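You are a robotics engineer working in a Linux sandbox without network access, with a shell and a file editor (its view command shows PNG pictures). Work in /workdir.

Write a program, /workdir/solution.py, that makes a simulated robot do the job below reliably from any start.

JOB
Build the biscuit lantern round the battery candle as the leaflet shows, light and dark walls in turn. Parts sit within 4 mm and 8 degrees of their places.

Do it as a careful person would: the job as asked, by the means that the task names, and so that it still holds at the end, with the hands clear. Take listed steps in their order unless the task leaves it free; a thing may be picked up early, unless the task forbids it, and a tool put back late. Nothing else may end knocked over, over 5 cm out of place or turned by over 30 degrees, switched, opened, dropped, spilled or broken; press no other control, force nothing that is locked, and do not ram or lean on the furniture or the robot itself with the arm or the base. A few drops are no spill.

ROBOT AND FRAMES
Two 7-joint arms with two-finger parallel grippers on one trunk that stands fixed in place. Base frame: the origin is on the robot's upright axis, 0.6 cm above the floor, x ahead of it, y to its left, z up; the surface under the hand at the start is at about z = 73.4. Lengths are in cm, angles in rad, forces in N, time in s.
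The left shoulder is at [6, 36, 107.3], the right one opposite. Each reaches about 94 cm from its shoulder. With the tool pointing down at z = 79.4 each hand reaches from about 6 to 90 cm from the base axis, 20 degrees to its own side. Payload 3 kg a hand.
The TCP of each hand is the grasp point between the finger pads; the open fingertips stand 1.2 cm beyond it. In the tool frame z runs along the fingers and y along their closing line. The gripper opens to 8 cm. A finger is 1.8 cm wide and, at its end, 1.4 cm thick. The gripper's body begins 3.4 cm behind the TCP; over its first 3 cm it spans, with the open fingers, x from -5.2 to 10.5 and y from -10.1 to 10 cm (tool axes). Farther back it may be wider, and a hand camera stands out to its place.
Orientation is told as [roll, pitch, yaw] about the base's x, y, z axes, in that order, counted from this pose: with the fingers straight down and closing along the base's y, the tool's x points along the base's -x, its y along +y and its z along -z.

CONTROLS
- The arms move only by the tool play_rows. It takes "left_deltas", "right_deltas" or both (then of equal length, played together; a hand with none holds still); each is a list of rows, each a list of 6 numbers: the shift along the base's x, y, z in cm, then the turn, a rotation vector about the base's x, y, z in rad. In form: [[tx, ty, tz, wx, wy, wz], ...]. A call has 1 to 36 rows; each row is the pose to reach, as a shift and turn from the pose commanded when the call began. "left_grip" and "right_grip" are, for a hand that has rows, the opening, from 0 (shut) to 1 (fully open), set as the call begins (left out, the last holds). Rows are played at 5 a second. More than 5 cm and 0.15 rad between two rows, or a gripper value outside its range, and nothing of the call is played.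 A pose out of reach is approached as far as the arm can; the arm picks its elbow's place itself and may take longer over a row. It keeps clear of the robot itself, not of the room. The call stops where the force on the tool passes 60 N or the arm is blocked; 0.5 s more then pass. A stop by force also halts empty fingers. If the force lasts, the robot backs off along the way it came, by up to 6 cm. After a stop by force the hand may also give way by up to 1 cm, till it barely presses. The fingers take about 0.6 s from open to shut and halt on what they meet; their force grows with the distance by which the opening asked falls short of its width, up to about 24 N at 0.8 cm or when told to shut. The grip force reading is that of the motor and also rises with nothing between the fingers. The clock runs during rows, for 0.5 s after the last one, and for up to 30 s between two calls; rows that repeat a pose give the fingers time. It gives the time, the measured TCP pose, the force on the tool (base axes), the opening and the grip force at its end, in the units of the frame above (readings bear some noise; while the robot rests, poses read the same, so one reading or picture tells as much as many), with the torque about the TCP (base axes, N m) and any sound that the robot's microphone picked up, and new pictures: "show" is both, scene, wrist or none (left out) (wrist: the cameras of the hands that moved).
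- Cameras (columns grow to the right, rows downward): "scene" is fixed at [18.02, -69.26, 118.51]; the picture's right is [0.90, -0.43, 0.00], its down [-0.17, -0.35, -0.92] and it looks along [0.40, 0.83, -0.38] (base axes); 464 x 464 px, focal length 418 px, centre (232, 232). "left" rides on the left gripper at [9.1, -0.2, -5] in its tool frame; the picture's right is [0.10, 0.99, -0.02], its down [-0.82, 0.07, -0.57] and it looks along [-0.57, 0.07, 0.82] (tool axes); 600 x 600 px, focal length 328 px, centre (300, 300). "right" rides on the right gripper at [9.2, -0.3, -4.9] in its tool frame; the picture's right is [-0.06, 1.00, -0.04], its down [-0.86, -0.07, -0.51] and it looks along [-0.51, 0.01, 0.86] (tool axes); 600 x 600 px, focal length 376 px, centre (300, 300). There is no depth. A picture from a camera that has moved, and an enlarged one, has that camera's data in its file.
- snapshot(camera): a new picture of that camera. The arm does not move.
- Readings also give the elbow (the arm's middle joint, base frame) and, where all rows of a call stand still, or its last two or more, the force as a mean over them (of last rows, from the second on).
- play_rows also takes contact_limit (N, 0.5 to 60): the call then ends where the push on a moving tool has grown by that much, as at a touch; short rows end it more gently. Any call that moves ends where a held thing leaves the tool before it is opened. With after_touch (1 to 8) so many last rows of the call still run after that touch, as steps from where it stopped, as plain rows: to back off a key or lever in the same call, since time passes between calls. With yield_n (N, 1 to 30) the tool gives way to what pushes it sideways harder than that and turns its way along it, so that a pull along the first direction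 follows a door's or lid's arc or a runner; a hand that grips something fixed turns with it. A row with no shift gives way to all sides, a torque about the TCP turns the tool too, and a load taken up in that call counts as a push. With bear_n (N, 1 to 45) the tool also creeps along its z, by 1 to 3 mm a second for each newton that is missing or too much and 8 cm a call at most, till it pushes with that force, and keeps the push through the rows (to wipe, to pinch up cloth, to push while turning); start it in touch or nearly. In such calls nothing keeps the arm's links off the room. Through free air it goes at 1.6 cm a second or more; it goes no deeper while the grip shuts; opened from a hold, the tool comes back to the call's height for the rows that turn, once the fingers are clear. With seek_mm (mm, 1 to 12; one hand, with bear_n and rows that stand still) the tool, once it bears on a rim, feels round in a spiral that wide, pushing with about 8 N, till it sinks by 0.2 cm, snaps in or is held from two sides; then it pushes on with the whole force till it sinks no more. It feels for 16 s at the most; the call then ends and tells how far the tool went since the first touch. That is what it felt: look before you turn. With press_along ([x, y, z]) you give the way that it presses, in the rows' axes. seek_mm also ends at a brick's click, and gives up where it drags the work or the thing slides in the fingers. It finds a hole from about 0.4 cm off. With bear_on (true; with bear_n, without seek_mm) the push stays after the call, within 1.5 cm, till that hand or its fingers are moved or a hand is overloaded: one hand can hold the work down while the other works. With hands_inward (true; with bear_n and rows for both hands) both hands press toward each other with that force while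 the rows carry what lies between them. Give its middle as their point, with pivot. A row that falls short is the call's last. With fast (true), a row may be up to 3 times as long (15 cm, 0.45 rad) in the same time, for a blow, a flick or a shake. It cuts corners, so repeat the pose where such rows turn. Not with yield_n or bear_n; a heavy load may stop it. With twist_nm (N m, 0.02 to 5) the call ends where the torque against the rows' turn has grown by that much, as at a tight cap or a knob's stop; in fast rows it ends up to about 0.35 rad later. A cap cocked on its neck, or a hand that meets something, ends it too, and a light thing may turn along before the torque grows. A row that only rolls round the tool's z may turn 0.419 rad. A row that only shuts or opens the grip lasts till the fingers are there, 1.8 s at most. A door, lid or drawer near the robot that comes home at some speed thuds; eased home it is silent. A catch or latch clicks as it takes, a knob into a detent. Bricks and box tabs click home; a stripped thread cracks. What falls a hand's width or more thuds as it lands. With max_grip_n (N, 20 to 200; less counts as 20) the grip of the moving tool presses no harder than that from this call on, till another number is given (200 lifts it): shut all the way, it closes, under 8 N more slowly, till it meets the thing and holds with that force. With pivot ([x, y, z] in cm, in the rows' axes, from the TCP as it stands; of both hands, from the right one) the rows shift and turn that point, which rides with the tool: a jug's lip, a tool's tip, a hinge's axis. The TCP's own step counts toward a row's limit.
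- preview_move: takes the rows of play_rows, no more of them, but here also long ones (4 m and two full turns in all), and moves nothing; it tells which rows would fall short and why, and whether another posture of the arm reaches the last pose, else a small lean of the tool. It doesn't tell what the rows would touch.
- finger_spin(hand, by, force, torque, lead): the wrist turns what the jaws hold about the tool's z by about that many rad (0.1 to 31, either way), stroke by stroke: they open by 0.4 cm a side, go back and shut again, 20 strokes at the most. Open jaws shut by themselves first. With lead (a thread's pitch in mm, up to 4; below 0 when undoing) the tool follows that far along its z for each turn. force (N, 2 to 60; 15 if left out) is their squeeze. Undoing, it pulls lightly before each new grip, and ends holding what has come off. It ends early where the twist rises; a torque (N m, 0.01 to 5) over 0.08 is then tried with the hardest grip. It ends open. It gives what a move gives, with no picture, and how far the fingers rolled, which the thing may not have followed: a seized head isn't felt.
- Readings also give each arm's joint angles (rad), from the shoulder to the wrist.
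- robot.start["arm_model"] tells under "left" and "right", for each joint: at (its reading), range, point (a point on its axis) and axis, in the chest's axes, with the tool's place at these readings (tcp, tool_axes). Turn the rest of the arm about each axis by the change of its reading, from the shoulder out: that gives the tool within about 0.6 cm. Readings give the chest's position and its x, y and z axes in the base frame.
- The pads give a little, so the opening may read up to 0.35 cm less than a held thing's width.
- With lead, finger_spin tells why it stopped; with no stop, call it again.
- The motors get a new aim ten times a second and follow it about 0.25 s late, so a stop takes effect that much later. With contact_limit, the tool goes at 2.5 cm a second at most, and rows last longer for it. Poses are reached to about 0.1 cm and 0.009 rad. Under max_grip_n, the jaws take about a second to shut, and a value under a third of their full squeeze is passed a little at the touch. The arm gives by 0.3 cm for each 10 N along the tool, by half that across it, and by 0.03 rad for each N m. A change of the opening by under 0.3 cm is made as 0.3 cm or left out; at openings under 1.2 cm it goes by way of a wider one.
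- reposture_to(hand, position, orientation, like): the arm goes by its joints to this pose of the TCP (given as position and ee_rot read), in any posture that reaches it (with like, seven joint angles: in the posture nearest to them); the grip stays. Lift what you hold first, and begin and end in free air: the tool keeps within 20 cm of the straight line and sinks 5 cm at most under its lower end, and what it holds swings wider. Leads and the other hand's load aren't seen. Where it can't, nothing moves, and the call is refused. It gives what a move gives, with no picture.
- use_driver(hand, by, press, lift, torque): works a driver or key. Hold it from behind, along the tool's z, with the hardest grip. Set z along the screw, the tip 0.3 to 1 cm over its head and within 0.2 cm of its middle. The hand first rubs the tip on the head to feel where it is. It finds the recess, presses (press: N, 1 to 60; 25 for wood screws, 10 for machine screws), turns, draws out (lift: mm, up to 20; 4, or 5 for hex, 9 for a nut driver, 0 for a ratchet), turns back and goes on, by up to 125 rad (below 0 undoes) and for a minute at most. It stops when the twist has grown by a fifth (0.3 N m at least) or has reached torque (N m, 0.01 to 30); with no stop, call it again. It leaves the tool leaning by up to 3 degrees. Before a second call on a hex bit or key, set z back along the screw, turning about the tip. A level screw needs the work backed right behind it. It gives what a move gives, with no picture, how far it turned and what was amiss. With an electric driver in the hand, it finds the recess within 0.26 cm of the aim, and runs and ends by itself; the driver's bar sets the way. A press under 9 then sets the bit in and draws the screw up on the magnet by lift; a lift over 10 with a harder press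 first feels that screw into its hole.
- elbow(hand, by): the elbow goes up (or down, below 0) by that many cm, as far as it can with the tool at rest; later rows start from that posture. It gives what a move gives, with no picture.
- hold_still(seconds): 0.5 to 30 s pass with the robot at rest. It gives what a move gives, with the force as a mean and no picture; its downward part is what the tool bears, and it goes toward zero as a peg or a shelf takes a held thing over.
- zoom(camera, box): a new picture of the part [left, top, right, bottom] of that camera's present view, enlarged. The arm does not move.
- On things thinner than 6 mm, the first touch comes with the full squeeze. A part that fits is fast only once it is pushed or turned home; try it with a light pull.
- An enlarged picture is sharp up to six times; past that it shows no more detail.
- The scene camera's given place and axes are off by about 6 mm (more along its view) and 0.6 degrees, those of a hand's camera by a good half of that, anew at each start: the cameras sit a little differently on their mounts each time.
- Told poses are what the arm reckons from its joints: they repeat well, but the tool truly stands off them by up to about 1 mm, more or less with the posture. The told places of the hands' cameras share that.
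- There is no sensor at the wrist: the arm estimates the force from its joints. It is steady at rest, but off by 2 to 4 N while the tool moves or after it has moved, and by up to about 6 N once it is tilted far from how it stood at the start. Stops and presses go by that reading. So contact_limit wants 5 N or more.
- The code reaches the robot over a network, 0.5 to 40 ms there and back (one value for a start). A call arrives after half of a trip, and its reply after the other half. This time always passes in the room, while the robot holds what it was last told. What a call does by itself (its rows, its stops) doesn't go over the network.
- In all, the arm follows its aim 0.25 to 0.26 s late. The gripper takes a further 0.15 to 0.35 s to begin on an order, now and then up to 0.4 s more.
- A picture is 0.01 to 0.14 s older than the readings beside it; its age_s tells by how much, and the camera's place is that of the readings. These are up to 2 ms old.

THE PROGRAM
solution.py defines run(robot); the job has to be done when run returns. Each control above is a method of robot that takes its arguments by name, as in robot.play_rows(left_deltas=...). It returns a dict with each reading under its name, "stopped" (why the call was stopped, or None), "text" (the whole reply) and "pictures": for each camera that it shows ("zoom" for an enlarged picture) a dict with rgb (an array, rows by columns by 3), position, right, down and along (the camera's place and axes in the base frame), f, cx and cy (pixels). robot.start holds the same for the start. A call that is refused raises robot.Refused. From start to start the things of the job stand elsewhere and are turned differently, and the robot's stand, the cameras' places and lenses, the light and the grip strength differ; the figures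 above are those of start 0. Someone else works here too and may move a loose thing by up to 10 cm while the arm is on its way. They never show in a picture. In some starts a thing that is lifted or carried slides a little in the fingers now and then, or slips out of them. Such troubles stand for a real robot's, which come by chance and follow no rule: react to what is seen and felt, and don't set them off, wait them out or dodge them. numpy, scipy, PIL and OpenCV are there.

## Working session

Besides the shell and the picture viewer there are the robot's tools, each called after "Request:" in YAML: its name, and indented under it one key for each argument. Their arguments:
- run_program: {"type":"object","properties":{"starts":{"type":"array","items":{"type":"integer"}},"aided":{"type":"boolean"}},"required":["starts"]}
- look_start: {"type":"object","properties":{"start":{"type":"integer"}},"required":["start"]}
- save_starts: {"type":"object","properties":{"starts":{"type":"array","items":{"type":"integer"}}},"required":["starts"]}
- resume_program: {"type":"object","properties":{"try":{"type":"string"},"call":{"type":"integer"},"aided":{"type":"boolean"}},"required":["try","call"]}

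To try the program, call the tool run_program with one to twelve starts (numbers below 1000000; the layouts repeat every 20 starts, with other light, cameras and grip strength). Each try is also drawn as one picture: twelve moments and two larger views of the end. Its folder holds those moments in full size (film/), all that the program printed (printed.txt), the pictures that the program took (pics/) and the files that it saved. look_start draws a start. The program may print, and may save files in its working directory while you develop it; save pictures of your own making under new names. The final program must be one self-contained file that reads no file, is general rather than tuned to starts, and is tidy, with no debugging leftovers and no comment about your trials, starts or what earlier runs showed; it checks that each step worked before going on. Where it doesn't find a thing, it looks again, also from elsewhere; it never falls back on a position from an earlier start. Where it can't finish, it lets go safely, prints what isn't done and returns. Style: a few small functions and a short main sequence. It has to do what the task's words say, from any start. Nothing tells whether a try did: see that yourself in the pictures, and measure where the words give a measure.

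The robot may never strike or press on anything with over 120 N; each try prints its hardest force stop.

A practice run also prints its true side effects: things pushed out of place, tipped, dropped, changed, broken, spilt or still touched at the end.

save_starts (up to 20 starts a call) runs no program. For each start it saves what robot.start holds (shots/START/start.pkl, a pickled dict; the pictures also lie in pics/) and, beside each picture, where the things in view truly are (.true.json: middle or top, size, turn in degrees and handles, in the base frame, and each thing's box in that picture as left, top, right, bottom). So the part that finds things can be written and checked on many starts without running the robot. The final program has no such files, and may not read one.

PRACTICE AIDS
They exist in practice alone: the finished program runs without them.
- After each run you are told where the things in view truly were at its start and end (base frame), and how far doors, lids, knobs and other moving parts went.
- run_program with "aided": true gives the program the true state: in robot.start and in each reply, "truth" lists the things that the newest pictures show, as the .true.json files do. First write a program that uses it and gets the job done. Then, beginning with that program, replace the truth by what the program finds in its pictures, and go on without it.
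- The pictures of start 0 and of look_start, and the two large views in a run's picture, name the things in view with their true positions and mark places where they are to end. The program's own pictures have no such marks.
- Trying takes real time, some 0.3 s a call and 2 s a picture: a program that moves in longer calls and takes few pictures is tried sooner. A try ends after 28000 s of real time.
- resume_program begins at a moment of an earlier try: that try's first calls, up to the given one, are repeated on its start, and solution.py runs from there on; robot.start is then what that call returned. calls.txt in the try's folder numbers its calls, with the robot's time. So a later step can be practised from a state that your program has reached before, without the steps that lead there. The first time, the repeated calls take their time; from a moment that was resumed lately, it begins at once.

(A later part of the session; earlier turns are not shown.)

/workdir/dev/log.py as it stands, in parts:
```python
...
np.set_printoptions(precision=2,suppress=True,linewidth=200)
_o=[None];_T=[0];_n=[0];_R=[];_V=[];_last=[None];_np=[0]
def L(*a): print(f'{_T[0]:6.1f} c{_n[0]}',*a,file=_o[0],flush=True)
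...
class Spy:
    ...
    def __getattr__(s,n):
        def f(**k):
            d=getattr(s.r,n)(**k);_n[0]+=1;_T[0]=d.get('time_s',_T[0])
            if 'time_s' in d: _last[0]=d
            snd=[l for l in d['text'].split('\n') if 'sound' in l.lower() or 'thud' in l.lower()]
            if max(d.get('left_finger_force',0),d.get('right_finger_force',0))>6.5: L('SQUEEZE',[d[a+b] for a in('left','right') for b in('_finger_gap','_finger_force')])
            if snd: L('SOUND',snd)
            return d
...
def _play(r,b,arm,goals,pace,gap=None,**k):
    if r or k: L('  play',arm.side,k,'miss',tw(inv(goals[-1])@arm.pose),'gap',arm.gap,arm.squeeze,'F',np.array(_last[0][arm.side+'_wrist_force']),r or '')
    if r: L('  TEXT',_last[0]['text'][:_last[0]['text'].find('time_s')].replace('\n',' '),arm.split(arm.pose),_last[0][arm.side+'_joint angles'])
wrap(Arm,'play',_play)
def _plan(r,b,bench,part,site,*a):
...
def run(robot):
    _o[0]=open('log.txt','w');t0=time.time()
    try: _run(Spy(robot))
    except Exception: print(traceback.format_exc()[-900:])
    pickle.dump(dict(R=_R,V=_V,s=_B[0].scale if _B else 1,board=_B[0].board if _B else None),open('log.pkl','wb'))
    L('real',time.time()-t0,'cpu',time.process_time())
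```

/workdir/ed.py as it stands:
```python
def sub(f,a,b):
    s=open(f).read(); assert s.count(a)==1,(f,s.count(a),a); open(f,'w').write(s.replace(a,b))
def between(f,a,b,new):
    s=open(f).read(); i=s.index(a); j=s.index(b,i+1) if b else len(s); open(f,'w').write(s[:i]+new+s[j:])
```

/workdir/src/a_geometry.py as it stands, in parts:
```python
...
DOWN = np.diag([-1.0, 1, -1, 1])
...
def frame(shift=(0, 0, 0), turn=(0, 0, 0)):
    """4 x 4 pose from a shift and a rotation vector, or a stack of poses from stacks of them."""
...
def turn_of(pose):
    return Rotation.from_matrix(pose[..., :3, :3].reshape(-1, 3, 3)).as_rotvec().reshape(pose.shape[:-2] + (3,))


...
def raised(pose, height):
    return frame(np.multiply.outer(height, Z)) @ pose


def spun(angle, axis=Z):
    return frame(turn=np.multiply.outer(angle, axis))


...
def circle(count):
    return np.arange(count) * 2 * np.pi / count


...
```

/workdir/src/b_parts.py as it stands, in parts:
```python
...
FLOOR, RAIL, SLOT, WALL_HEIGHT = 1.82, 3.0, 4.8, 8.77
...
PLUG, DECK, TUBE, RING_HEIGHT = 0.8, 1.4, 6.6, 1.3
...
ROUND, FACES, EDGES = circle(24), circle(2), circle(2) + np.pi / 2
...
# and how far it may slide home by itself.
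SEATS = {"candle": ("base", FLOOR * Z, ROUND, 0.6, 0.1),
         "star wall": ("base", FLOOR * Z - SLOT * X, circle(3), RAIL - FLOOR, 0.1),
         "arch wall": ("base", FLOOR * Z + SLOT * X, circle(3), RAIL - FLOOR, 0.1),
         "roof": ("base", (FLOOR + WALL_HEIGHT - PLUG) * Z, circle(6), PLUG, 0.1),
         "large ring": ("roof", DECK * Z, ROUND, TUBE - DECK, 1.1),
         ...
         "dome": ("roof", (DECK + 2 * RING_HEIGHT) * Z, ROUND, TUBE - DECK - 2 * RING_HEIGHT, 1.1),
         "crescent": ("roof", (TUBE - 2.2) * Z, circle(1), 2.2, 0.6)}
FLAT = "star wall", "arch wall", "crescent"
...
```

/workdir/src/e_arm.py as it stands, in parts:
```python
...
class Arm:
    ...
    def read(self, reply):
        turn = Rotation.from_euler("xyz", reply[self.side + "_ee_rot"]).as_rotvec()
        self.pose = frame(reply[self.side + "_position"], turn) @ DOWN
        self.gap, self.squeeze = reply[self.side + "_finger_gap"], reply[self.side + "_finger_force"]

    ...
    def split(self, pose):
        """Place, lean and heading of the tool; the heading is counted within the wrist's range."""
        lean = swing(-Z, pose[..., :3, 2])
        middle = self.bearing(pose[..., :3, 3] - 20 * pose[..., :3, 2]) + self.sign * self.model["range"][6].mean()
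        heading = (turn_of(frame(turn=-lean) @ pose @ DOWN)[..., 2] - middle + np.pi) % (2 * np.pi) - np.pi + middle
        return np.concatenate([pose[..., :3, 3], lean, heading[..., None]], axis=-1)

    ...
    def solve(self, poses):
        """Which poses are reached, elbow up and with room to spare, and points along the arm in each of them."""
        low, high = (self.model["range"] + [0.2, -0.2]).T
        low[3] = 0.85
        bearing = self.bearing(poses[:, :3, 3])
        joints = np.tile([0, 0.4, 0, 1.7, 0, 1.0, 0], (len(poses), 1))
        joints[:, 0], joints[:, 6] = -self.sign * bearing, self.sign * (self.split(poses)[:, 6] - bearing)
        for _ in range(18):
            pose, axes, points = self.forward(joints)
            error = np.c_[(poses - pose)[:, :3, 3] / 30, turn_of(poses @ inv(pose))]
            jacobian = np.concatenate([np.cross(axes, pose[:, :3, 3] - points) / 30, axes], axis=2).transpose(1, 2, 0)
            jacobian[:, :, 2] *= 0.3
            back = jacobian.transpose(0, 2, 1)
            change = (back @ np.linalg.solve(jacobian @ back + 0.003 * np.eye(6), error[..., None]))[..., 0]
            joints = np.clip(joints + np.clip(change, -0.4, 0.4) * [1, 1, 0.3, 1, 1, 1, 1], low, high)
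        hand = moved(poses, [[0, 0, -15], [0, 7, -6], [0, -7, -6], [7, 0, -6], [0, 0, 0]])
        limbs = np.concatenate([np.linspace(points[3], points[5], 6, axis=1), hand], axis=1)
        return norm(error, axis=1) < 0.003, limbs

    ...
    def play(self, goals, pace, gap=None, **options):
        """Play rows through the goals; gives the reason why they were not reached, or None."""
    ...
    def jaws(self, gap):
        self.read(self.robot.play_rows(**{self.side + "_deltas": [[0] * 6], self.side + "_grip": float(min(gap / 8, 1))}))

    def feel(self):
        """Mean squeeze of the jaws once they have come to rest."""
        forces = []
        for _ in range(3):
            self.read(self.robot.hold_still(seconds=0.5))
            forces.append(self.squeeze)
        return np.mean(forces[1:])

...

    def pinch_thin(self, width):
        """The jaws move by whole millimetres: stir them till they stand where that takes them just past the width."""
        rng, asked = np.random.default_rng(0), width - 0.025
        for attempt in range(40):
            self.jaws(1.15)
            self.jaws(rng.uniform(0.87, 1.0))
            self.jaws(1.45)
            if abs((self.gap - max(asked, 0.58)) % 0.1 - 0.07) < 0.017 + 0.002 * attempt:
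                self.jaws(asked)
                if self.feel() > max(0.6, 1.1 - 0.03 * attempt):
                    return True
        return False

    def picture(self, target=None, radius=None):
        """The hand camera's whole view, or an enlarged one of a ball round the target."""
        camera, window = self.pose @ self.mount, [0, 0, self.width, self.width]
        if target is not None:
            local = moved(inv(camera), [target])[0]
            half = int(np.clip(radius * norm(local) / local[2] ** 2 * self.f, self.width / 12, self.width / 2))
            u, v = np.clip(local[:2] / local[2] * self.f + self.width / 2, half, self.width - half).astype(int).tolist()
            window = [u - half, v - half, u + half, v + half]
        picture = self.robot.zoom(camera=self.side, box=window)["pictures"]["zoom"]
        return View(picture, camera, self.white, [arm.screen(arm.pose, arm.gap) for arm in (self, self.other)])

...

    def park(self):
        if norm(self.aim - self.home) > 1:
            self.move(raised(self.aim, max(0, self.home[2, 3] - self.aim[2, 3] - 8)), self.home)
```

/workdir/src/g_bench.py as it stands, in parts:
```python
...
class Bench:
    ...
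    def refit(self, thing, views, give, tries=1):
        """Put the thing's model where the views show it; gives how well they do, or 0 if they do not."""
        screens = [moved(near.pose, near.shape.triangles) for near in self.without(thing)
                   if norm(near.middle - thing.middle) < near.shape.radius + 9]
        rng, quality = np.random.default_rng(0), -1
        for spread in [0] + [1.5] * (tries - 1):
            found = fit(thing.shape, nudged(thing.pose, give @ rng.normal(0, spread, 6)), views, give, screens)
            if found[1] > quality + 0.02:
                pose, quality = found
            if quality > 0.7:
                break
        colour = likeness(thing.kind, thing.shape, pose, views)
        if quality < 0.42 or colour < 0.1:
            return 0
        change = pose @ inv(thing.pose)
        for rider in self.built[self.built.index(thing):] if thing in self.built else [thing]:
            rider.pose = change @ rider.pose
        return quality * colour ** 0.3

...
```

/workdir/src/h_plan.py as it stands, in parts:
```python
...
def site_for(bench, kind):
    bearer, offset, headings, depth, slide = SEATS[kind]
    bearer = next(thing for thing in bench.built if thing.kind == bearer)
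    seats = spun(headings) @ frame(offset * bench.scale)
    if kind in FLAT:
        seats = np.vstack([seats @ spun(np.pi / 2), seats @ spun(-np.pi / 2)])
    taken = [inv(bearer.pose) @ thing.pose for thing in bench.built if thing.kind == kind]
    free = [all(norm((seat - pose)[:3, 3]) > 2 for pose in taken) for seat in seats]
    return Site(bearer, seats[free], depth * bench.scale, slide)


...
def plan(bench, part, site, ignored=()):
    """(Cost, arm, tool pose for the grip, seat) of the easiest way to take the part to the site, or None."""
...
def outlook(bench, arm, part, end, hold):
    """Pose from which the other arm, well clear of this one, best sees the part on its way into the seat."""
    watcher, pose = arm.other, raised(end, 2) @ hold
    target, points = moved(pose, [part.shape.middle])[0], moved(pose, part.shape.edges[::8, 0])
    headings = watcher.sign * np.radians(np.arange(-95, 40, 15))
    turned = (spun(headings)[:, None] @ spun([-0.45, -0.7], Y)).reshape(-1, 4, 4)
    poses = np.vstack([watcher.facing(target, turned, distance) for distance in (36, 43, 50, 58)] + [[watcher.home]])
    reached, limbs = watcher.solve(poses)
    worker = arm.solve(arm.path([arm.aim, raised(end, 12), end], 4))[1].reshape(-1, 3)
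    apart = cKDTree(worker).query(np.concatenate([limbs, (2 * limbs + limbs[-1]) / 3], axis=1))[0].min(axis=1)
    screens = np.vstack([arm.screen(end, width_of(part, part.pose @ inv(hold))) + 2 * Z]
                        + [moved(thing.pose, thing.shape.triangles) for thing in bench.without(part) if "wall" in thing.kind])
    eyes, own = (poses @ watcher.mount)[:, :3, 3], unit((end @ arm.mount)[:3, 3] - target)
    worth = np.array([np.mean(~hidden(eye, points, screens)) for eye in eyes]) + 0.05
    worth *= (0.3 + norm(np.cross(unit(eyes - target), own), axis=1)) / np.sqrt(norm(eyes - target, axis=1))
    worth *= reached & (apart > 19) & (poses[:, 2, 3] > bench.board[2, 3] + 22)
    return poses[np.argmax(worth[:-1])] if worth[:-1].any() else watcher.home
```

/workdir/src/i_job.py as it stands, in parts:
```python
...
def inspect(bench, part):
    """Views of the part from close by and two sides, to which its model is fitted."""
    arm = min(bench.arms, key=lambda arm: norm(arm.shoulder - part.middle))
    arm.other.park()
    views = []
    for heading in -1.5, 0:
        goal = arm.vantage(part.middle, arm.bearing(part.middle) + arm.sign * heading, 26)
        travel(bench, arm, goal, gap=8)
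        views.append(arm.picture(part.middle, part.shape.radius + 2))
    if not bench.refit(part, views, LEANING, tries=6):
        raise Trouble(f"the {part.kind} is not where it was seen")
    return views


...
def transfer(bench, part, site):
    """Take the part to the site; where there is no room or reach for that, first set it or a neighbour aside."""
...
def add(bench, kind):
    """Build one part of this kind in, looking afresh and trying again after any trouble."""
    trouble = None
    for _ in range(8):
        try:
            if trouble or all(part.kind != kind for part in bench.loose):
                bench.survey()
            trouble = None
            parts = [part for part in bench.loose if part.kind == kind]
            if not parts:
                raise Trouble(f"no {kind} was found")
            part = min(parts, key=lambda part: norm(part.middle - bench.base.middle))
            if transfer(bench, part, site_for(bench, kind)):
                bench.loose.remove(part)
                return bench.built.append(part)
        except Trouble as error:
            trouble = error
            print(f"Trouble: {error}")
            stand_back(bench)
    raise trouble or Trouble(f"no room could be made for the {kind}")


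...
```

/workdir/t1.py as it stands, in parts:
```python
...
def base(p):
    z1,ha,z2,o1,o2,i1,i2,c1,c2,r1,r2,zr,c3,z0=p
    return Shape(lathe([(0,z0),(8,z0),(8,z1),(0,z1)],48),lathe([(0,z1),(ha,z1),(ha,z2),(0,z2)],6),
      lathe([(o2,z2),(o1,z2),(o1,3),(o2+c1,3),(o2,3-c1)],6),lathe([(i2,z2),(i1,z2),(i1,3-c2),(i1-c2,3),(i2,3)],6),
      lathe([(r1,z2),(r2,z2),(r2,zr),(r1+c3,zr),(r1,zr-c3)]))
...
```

View /workdir/runs/015_start200/film.png

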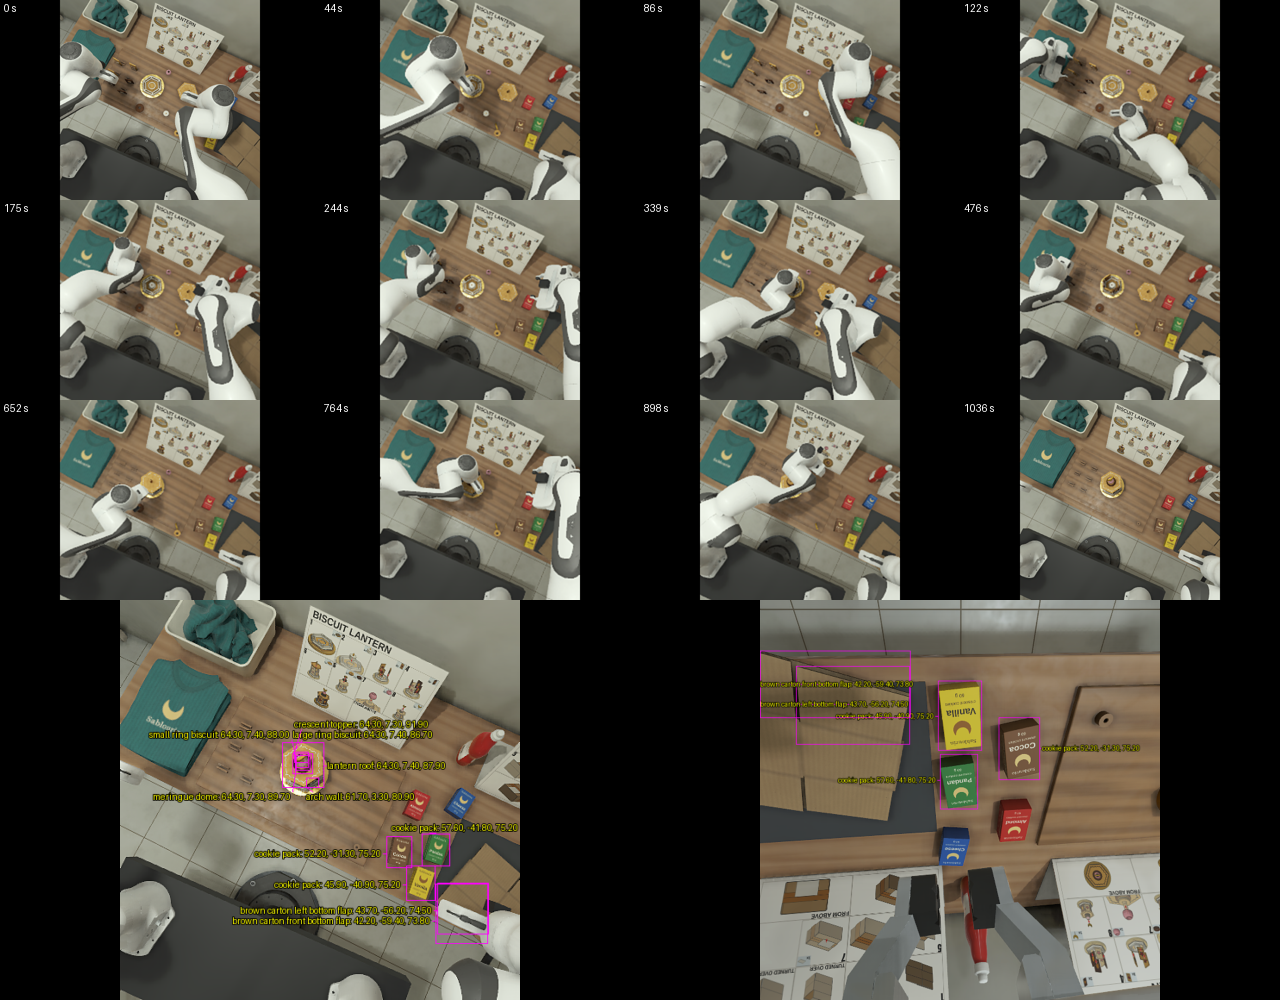

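```bash
cd /workdir && awk '$1>194 && $1<290' runs/015_start200/log.txt | grep -v SQUEEZE | cut -c1-190; echo; awk '$1>557 && $1<765' runs/015_start200/log.txt | cut -c1-250
```

```text
 206.9 c129    fit#23 star wall q0.83 col0.78 n1 [0.01 -0.00 0.01 | -0.0 -0.1 0.6] 
 206.9 c129 plan star wall cost -0.13 left [61.88 33.81 82.48 -0.   -0.    0.    1.48] [66.45  3.03 84.29  0.   -0.    0.    0.48] 0.1s
 216.4 c133    fit#24 star wall q0.93 col0.47 n1 [-0.01 -0.04 -0.00 | 0.2 -0.3 -0.9] 
 216.4 c133    fit#25 star wall q0.87 col0.60 n1 [-0.00 0.04 0.01 | -0.2 0.3 0.5] 
 218.7 c134   play left {'contact_limit': 12} miss [-0.01 -0.03 0.06 | 0.2 0.1 0.0] gap 1.63 0.0 F [ 0.8 -0.5  1.7] 
 254.5 c165   feel 0.65 0.1
 262.0 c172   feel 0.67 0.0
 269.6 c179   feel 0.55 18.8
 269.6 c179 PINCH 0.60 0.55 19.2 True 51s
 275.3 c183    fit#26 base q0.84 col0.73 n1 [-0.02 -0.04 0.06 | -0.0 -0.0 -0.3] 
 275.3 c183    fit#27 star wall q0.76 col0.40 n1 [-0.16 -0.08 0.05 | -0.7 0.5 -0.0] 
 275.3 c183   slip [0.14 0.03 -0.05 | 0.4 0.8 0.0]
 278.5 c186    fit#28 base q0.85 col0.64 n1 [0.01 -0.01 0.01 | -0.0 -0.0 -0.0] 
 278.5 c186    fit#29 star wall q0.76 col0.40 n1 [0.06 0.03 0.03 | 0.8 -1.4 -0.1] 
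 278.5 c186   slip [0.03 -0.00 -0.04 | -0.1 -1.6 0.1]
 282.2 c188   play left {'contact_limit': 8} miss [-0.02 -0.00 -0.17 | 0.1 -0.3 0.1] gap 0.55 18.6 F [-0.2  0.7  3.5] 
 282.2 c190    fit#30 base q0.83 col0.63 n1 [0.02 0.00 -0.03 | -0.0 -0.0 -0.0] 
 282.2 c190    fit#31 star wall q0.77 col0.39 n1 [0.04 0.01 -0.10 | -0.7 1.2 0.1] 
 282.2 c190   slip [-0.12 -0.01 0.10 | 0.1 1.4 -0.1]
 286.4 c194    fit#32 base q0.83 col0.63 n1 [-0.00 0.02 0.02 | -0.0 -0.0 -0.1] 
 286.4 c194    fit#33 star wall q0.78 col0.51 n1 [-0.02 0.01 0.07 | -0.2 -0.1 0.4] 
 286.4 c194 SEATED star wall [-0.01 0.00 0.07 | -0.2 -0.0 0.4]

 557.5 c382    fit#87 base q0.77 col0.11 n1 [-0.03 0.02 0.00 | 0.0 -0.0 0.5] 
 557.5 c382    fit#88 roof q0.81 col0.63 n1 [0.03 0.04 0.14 | 0.0 0.2 -0.3] 
 557.5 c382 SEATED roof [0.04 0.00 0.14 | 0.1 0.1 -0.3]
 571.2 c388    fit#89 large ring q0.90 col0.81 n1 [0.01 0.02 -0.03 | -0.3 -0.4 0.4] 
 571.2 c388 plan large ring cost 0.93 left [47.79  8.94 76.08 -0.01  0.    0.   -0.58] [64.31  7.31 87.48 -0.    0.    0.   -0.58] 0.6s
 579.7 c392    fit#90 large ring q0.83 col0.48 n1 [0.02 -0.03 0.01 | 0.3 0.0 -0.0] 
 579.7 c392    fit#91 large ring q0.88 col0.58 n1 [-0.02 0.02 0.01 | 0.2 0.1 -0.2] 
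 581.6 c393   play left {'contact_limit': 12} miss [-0.04 0.04 -0.02 | -0.1 -0.0 0.1] gap 6.59 0.1 F [ 0.5  0.9 -0.6] 
 588.1 c399   feel 5.49 0.0
 594.5 c405   feel 5.45 1.6
 601.1 c411   feel 5.45 1.5
 601.1 c411 PINCH 5.58 5.45 1.4 True 20s
 606.2 c413 SOUND ['heard: thud']
 606.2 c415    fit#92 roof q0.66 col0.68 n4 [-0.06 -0.08 -0.18 | 0.3 -0.5 -0.4] 
 606.2 c415    fit#93 large ring q0.42 col0.02 n12 [0.23 -0.20 0.97 | -1.4 -3.1 0.4] FAIL
 606.2 c415 TROUBLE the large ring does not show in the fingers
 610.7 c418   feel 5.36 0.0
 640.5 c438 survey#94 [('small', 42.4, -19.7, 74.9, 26), ('large', 47.7, 9.0, 75.2, 0), ('cresc', 46.1, -17.2, 77.7, 0), ('dome', 77.3, 0.8, 75.8, 0)]  []
 655.5 c443    fit#95 large ring q0.91 col0.81 n1 [-0.00 0.05 0.07 | -0.5 0.1 0.5] 
 655.5 c443 plan large ring cost 0.92 left [47.73  9.02 76.03 -0.   -0.    0.   -0.58] [64.26  7.24 87.24  0.   -0.01  0.   -0.58] 0.6s
 663.8 c447    fit#96 large ring q0.04 col0.21 n1 [-0.04 -0.01 -0.00 | 0.0 -0.0 0.0] FAIL
 663.8 c447 TROUBLE the large ring has moved
 694.3 c467 survey#97 [('large', 52.6, 17.6, 75.3, 0), ('small', 42.4, -19.7, 74.9, 27), ('cresc', 46.1, -17.2, 77.7, 0), ('dome', 77.4, 0.8, 75.8, 2)]  []
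 709.8 c472    fit#98 large ring q0.91 col0.82 n1 [-0.01 -0.03 0.08 | -0.5 0.6 -2.5] 
 709.8 c472 plan large ring cost 0.90 left [52.62 17.53 76.03 -0.01 -0.    0.   -1.13] [64.26  7.24 87.2   0.   -0.01  0.   -0.58] 0.4s
 718.1 c476    fit#99 large ring q0.87 col0.54 n1 [0.01 0.03 -0.03 | 0.3 0.1 -0.1] 
 718.1 c476    fit#100 large ring q0.90 col0.62 n1 [0.00 -0.03 -0.01 | 0.0 -0.1 -0.1] 
 720.0 c477   play left {'contact_limit': 12} miss [0.01 0.06 0.01 | -0.3 0.2 -0.0] gap 6.55 0.1 F [0.7 1.6 0.3] 
 726.5 c483   feel 5.57 0.0
 732.9 c489   feel 5.49 0.6
 739.5 c495   feel 5.47 1.5
 746.0 c501   feel 5.47 2.2
 746.0 c501 PINCH 5.58 5.47 2.3 True 26s
 751.0 c505    fit#101 roof q0.78 col0.54 n1 [0.05 0.10 0.11 | -0.3 0.2 0.5] 
 751.0 c505    fit#102 large ring q0.80 col0.34 n1 [-0.02 0.06 0.03 | -0.2 0.6 -0.0] 
 751.0 c505   slip [0.04 0.05 -0.03 | 0.5 0.4 0.0]
 752.6 c508    fit#103 roof q0.76 col0.53 n1 [0.01 -0.04 0.00 | 0.1 0.0 0.1] 
 752.6 c508    fit#104 large ring q0.80 col0.35 n1 [0.01 -0.01 -0.01 | -0.1 0.1 -0.0] 
 752.6 c508   slip [-0.02 -0.00 0.01 | 0.1 0.1 0.0]
 759.6 c510   play left {'contact_limit': 8} miss [-0.02 -0.01 -0.01 | -0.1 -0.2 0.1] gap 5.47 2.2 F [0.  0.3 1.4] 
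 759.6 c512    fit#105 roof q0.74 col0.31 n1 [0.01 0.00 0.00 | 0.0 0.0 -0.1] 
 759.6 c512    fit#106 large ring q0.69 col0.32 n12 [-0.00 0.01 -0.00 | 0.2 -0.1 -0.0] 
 759.6 c512   slip [0.01 0.00 0.00 | -0.2 0.0 0.0]
 763.5 c516    fit#107 roof q0.74 col0.41 n1 [-0.01 0.01 0.00 | -0.1 -0.0 0.0] 
 763.5 c516    fit#108 large ring q0.85 col0.41 n1 [0.02 -0.02 0.05 | -0.2 0.2 -0.4] 
 763.5 c516 SEATED large ring [0.01 -0.03 0.05 | -0.0 0.3 -0.4]
```

```bash
cd /workdir && grep -E "fit#.* roof" runs/015_start200/log.txt | head -9; grep -E "fit#.* crescent" runs/015_start200/log.txt; python3 show.py 15:200 85 87 89 93 15:201 65 15:203 128
```

```text
 518.1 c350    fit#78 roof q0.87 col0.81 n1 [0.04 0.00 -0.04 | 0.1 0.1 0.0] 
 526.8 c354    fit#79 roof q0.83 col0.62 n1 [-0.01 0.00 -0.00 | -0.1 0.2 -0.1] 
 526.8 c354    fit#80 roof q0.86 col0.70 n1 [0.01 0.00 -0.00 | 0.0 -0.1 0.1] 
 548.0 c371    fit#82 roof q0.73 col0.50 n1 [-0.00 -0.06 0.03 | 0.1 -0.0 -0.2] 
 549.8 c374    fit#84 roof q0.74 col0.53 n1 [0.02 -0.01 -0.03 | 0.1 0.3 -0.2] 
 553.3 c378    fit#86 roof q0.70 col0.48 n1 [0.01 -0.02 0.01 | 0.4 0.4 -0.1] 
 557.5 c382    fit#88 roof q0.81 col0.63 n1 [0.03 0.04 0.14 | 0.0 0.2 -0.3] 
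 606.2 c415    fit#92 roof q0.66 col0.68 n4 [-0.06 -0.08 -0.18 | 0.3 -0.5 -0.4] 
 751.0 c505    fit#101 roof q0.78 col0.54 n1 [0.05 0.10 0.11 | -0.3 0.2 0.5] 
 957.7 c637    fit#132 crescent q0.83 col0.74 n1 [-0.04 0.01 0.06 | -0.2 -0.0 0.0] 
 966.5 c641    fit#133 crescent q0.83 col0.78 n1 [0.04 0.02 -0.00 | 0.1 0.1 0.1] 
 966.5 c641    fit#134 crescent q0.83 col0.76 n1 [-0.03 -0.02 0.01 | 0.1 -0.1 -0.0] 
1016.1 c682    fit#136 crescent q0.88 col0.61 n1 [-0.03 0.05 -0.08 | -0.3 -0.1 -0.2] 
1017.7 c685    fit#138 crescent q0.90 col0.62 n1 [0.03 -0.02 -0.03 | -0.1 -0.0 -0.1] 
1022.3 c689    fit#140 crescent q0.89 col0.63 n1 [0.03 -0.02 -0.00 | -0.2 -0.5 0.0] 
1026.3 c693    fit#142 crescent q0.88 col0.69 n1 [-0.01 -0.04 -0.10 | -0.2 -0.1 -0.4] 
```

View /workdir/v/a.jpg

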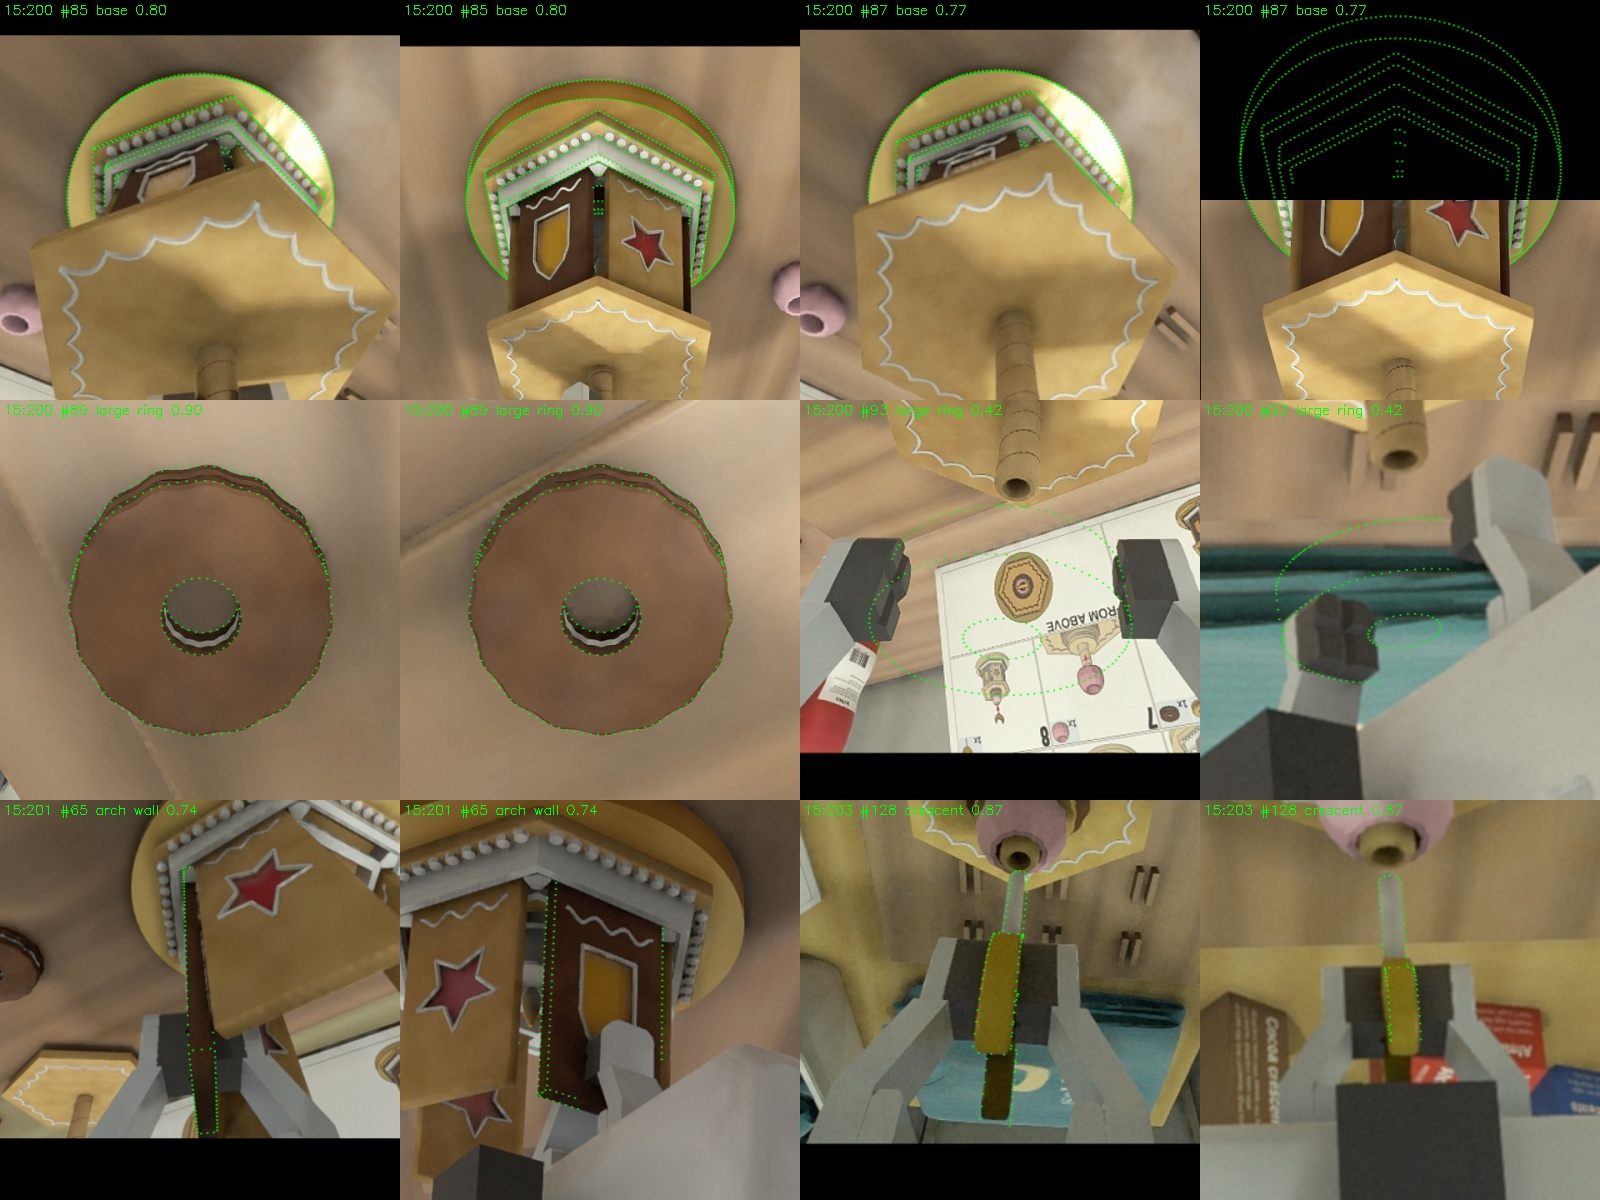

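```bash
cd /workdir && python3 - <<'EOF'
from ed import *
sub('src/h_plan.py','''    seats = spun(headings) @ frame(offset * bench.scale)''','''    seats = spun(headings + turn_of(inv(bearer.pose) @ bench.base.pose)[2]) @ frame(offset * bench.scale)''')
sub('src/b_parts.py','''"candle": ("base", FLOOR * Z, ROUND, 0.6, 0.1)''','''"candle": ("base", (FLOOR + 0.08) * Z, ROUND, 0.5, 0.1)''')
sub('src/b_parts.py','''(FLOOR + WALL_HEIGHT - PLUG) * Z, circle(6), PLUG, 0.1)''','''(FLOOR + WALL_HEIGHT - 0.68) * Z, circle(6), 0.68, 0.1)''')
sub('src/b_parts.py','''(TUBE - 2.2) * Z, circle(1), 2.2, 0.6)''','''(TUBE - 2.3) * Z, circle(1), 2.3, 0.6)''')
sub('src/g_bench.py','''        if quality < 0.42 or colour < 0.1:''','''        if quality < (0.42 if colour > 0.1 else 0.6):''')
sub('src/g_bench.py','''        return quality * colour ** 0.3''','''        return quality * (colour + 1e-3) ** 0.3''')
between('src/e_arm.py','''    def pinch_thin(''','''    def picture(''','''    def pinch_thin(self, width):
        """The jaws move by whole millimetres: stir them till they stand where that takes them just past the width."""
        rng, asked = np.random.default_rng(0), max(width - 0.015, 0.57)
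        self.jaws(1.15)
        for attempt in range(60):
            if abs((self.gap - max(asked, 0.59)) % 0.1 - 0.07) < 0.016 + 0.0005 * attempt:
                self.jaws(self.gap + 0.5)
                self.feel()
                self.jaws(asked)
                if self.feel() > max(0.6, 1.1 - 0.015 * attempt):
                    return True
            self.jaws(rng.uniform(0.85, 0.95) if self.gap > 1.03 else rng.uniform(1.1, 1.19))
        return False

''')
sub('src/e_arm.py','''        self.gap, self.squeeze = reply''','''        self.joints = np.array(reply[self.side + "_joint angles"])
        self.gap, self.squeeze = reply''')
between('src/e_arm.py','''    def park(self):''','''ZZZ'''[:0],'''    def park(self):
        """Go aside, and take the elbow-up posture again if the arm has strayed from it."""
        if norm(self.aim - self.home) > 1:
            self.play([raised(self.aim, max(0, self.home[2, 3] - self.aim[2, 3] - 8))], 4)
            if self.play([self.home], 4) or abs(self.joints[2]) > 0.4:
                self.reposture(self.home)

    def reposture(self, pose):
        angles = Rotation.from_matrix((pose @ DOWN)[:3, :3]).as_euler("xyz")
        self.read(self.robot.reposture_to(hand=self.side, position=pose[:3, 3].tolist(), orientation=angles.tolist(),
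                                          like=self.solve(pose[None])[2][0].tolist()))
        self.aim = self.pose
''')
sub('src/e_arm.py','''< 0.003, limbs''','''< 0.003, limbs, joints''')
sub('src/h_plan.py','''reached, limbs = watcher''','''reached, limbs, _ = watcher''')
sub('src/i_job.py','''    arm.other.park()
    views = []
''','''    arm.other.park()
    if abs(arm.joints[2]) > 0.7:
        arm.park()
    views = []
''')
sub('src/i_job.py','''            part = min(parts, key=lambda part: norm(part.middle - bench.base.middle))
            if transfer(bench, part, site_for(bench, kind)):''','''            site = site_for(bench, kind)
            part = min(parts, key=lambda part: (plan(bench, part, site) or [99])[0])
            if transfer(bench, part, site):''')
sub('dev/log.py','''            if snd:''','''            if 'time_s' in d: _J.append((_n[0],d['time_s'],n,{q:v for q,v in k.items() if 'deltas' not in q},{q:v for q,v in d.items() if q[:4] in('left','righ')}))
            if n=='reposture_to': L('REPOSTURE',k['hand'],_J[-2][4][k['hand']+'_joint angles'],d[k['hand']+'_joint angles'],d['stopped'])
            if snd:''')
sub('dev/log.py','''_o=[None];''','''_J=[];_o=[None];''')
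sub('dev/log.py','''dict(R=_R,''','''dict(J=_J,R=_R,''')
sub('dev/log.py','''L('  TEXT',_last[0]['text'][:_last[0]['text'].find('time_s')].replace('\\n',' '),''','''L('  TEXT',[l for l in _last[0]['text'].split('\\n') if l[:4] not in('left','righ','time','ches')],''')
sub('dev/log.py','''>6.5: L(''','''>6.5 and max(_J[-1][4]['left_finger_force'],_J[-1][4]['right_finger_force'])<6.5: L(''')
EOF
./build.sh dev/log.py
```

```text
(no output)
```

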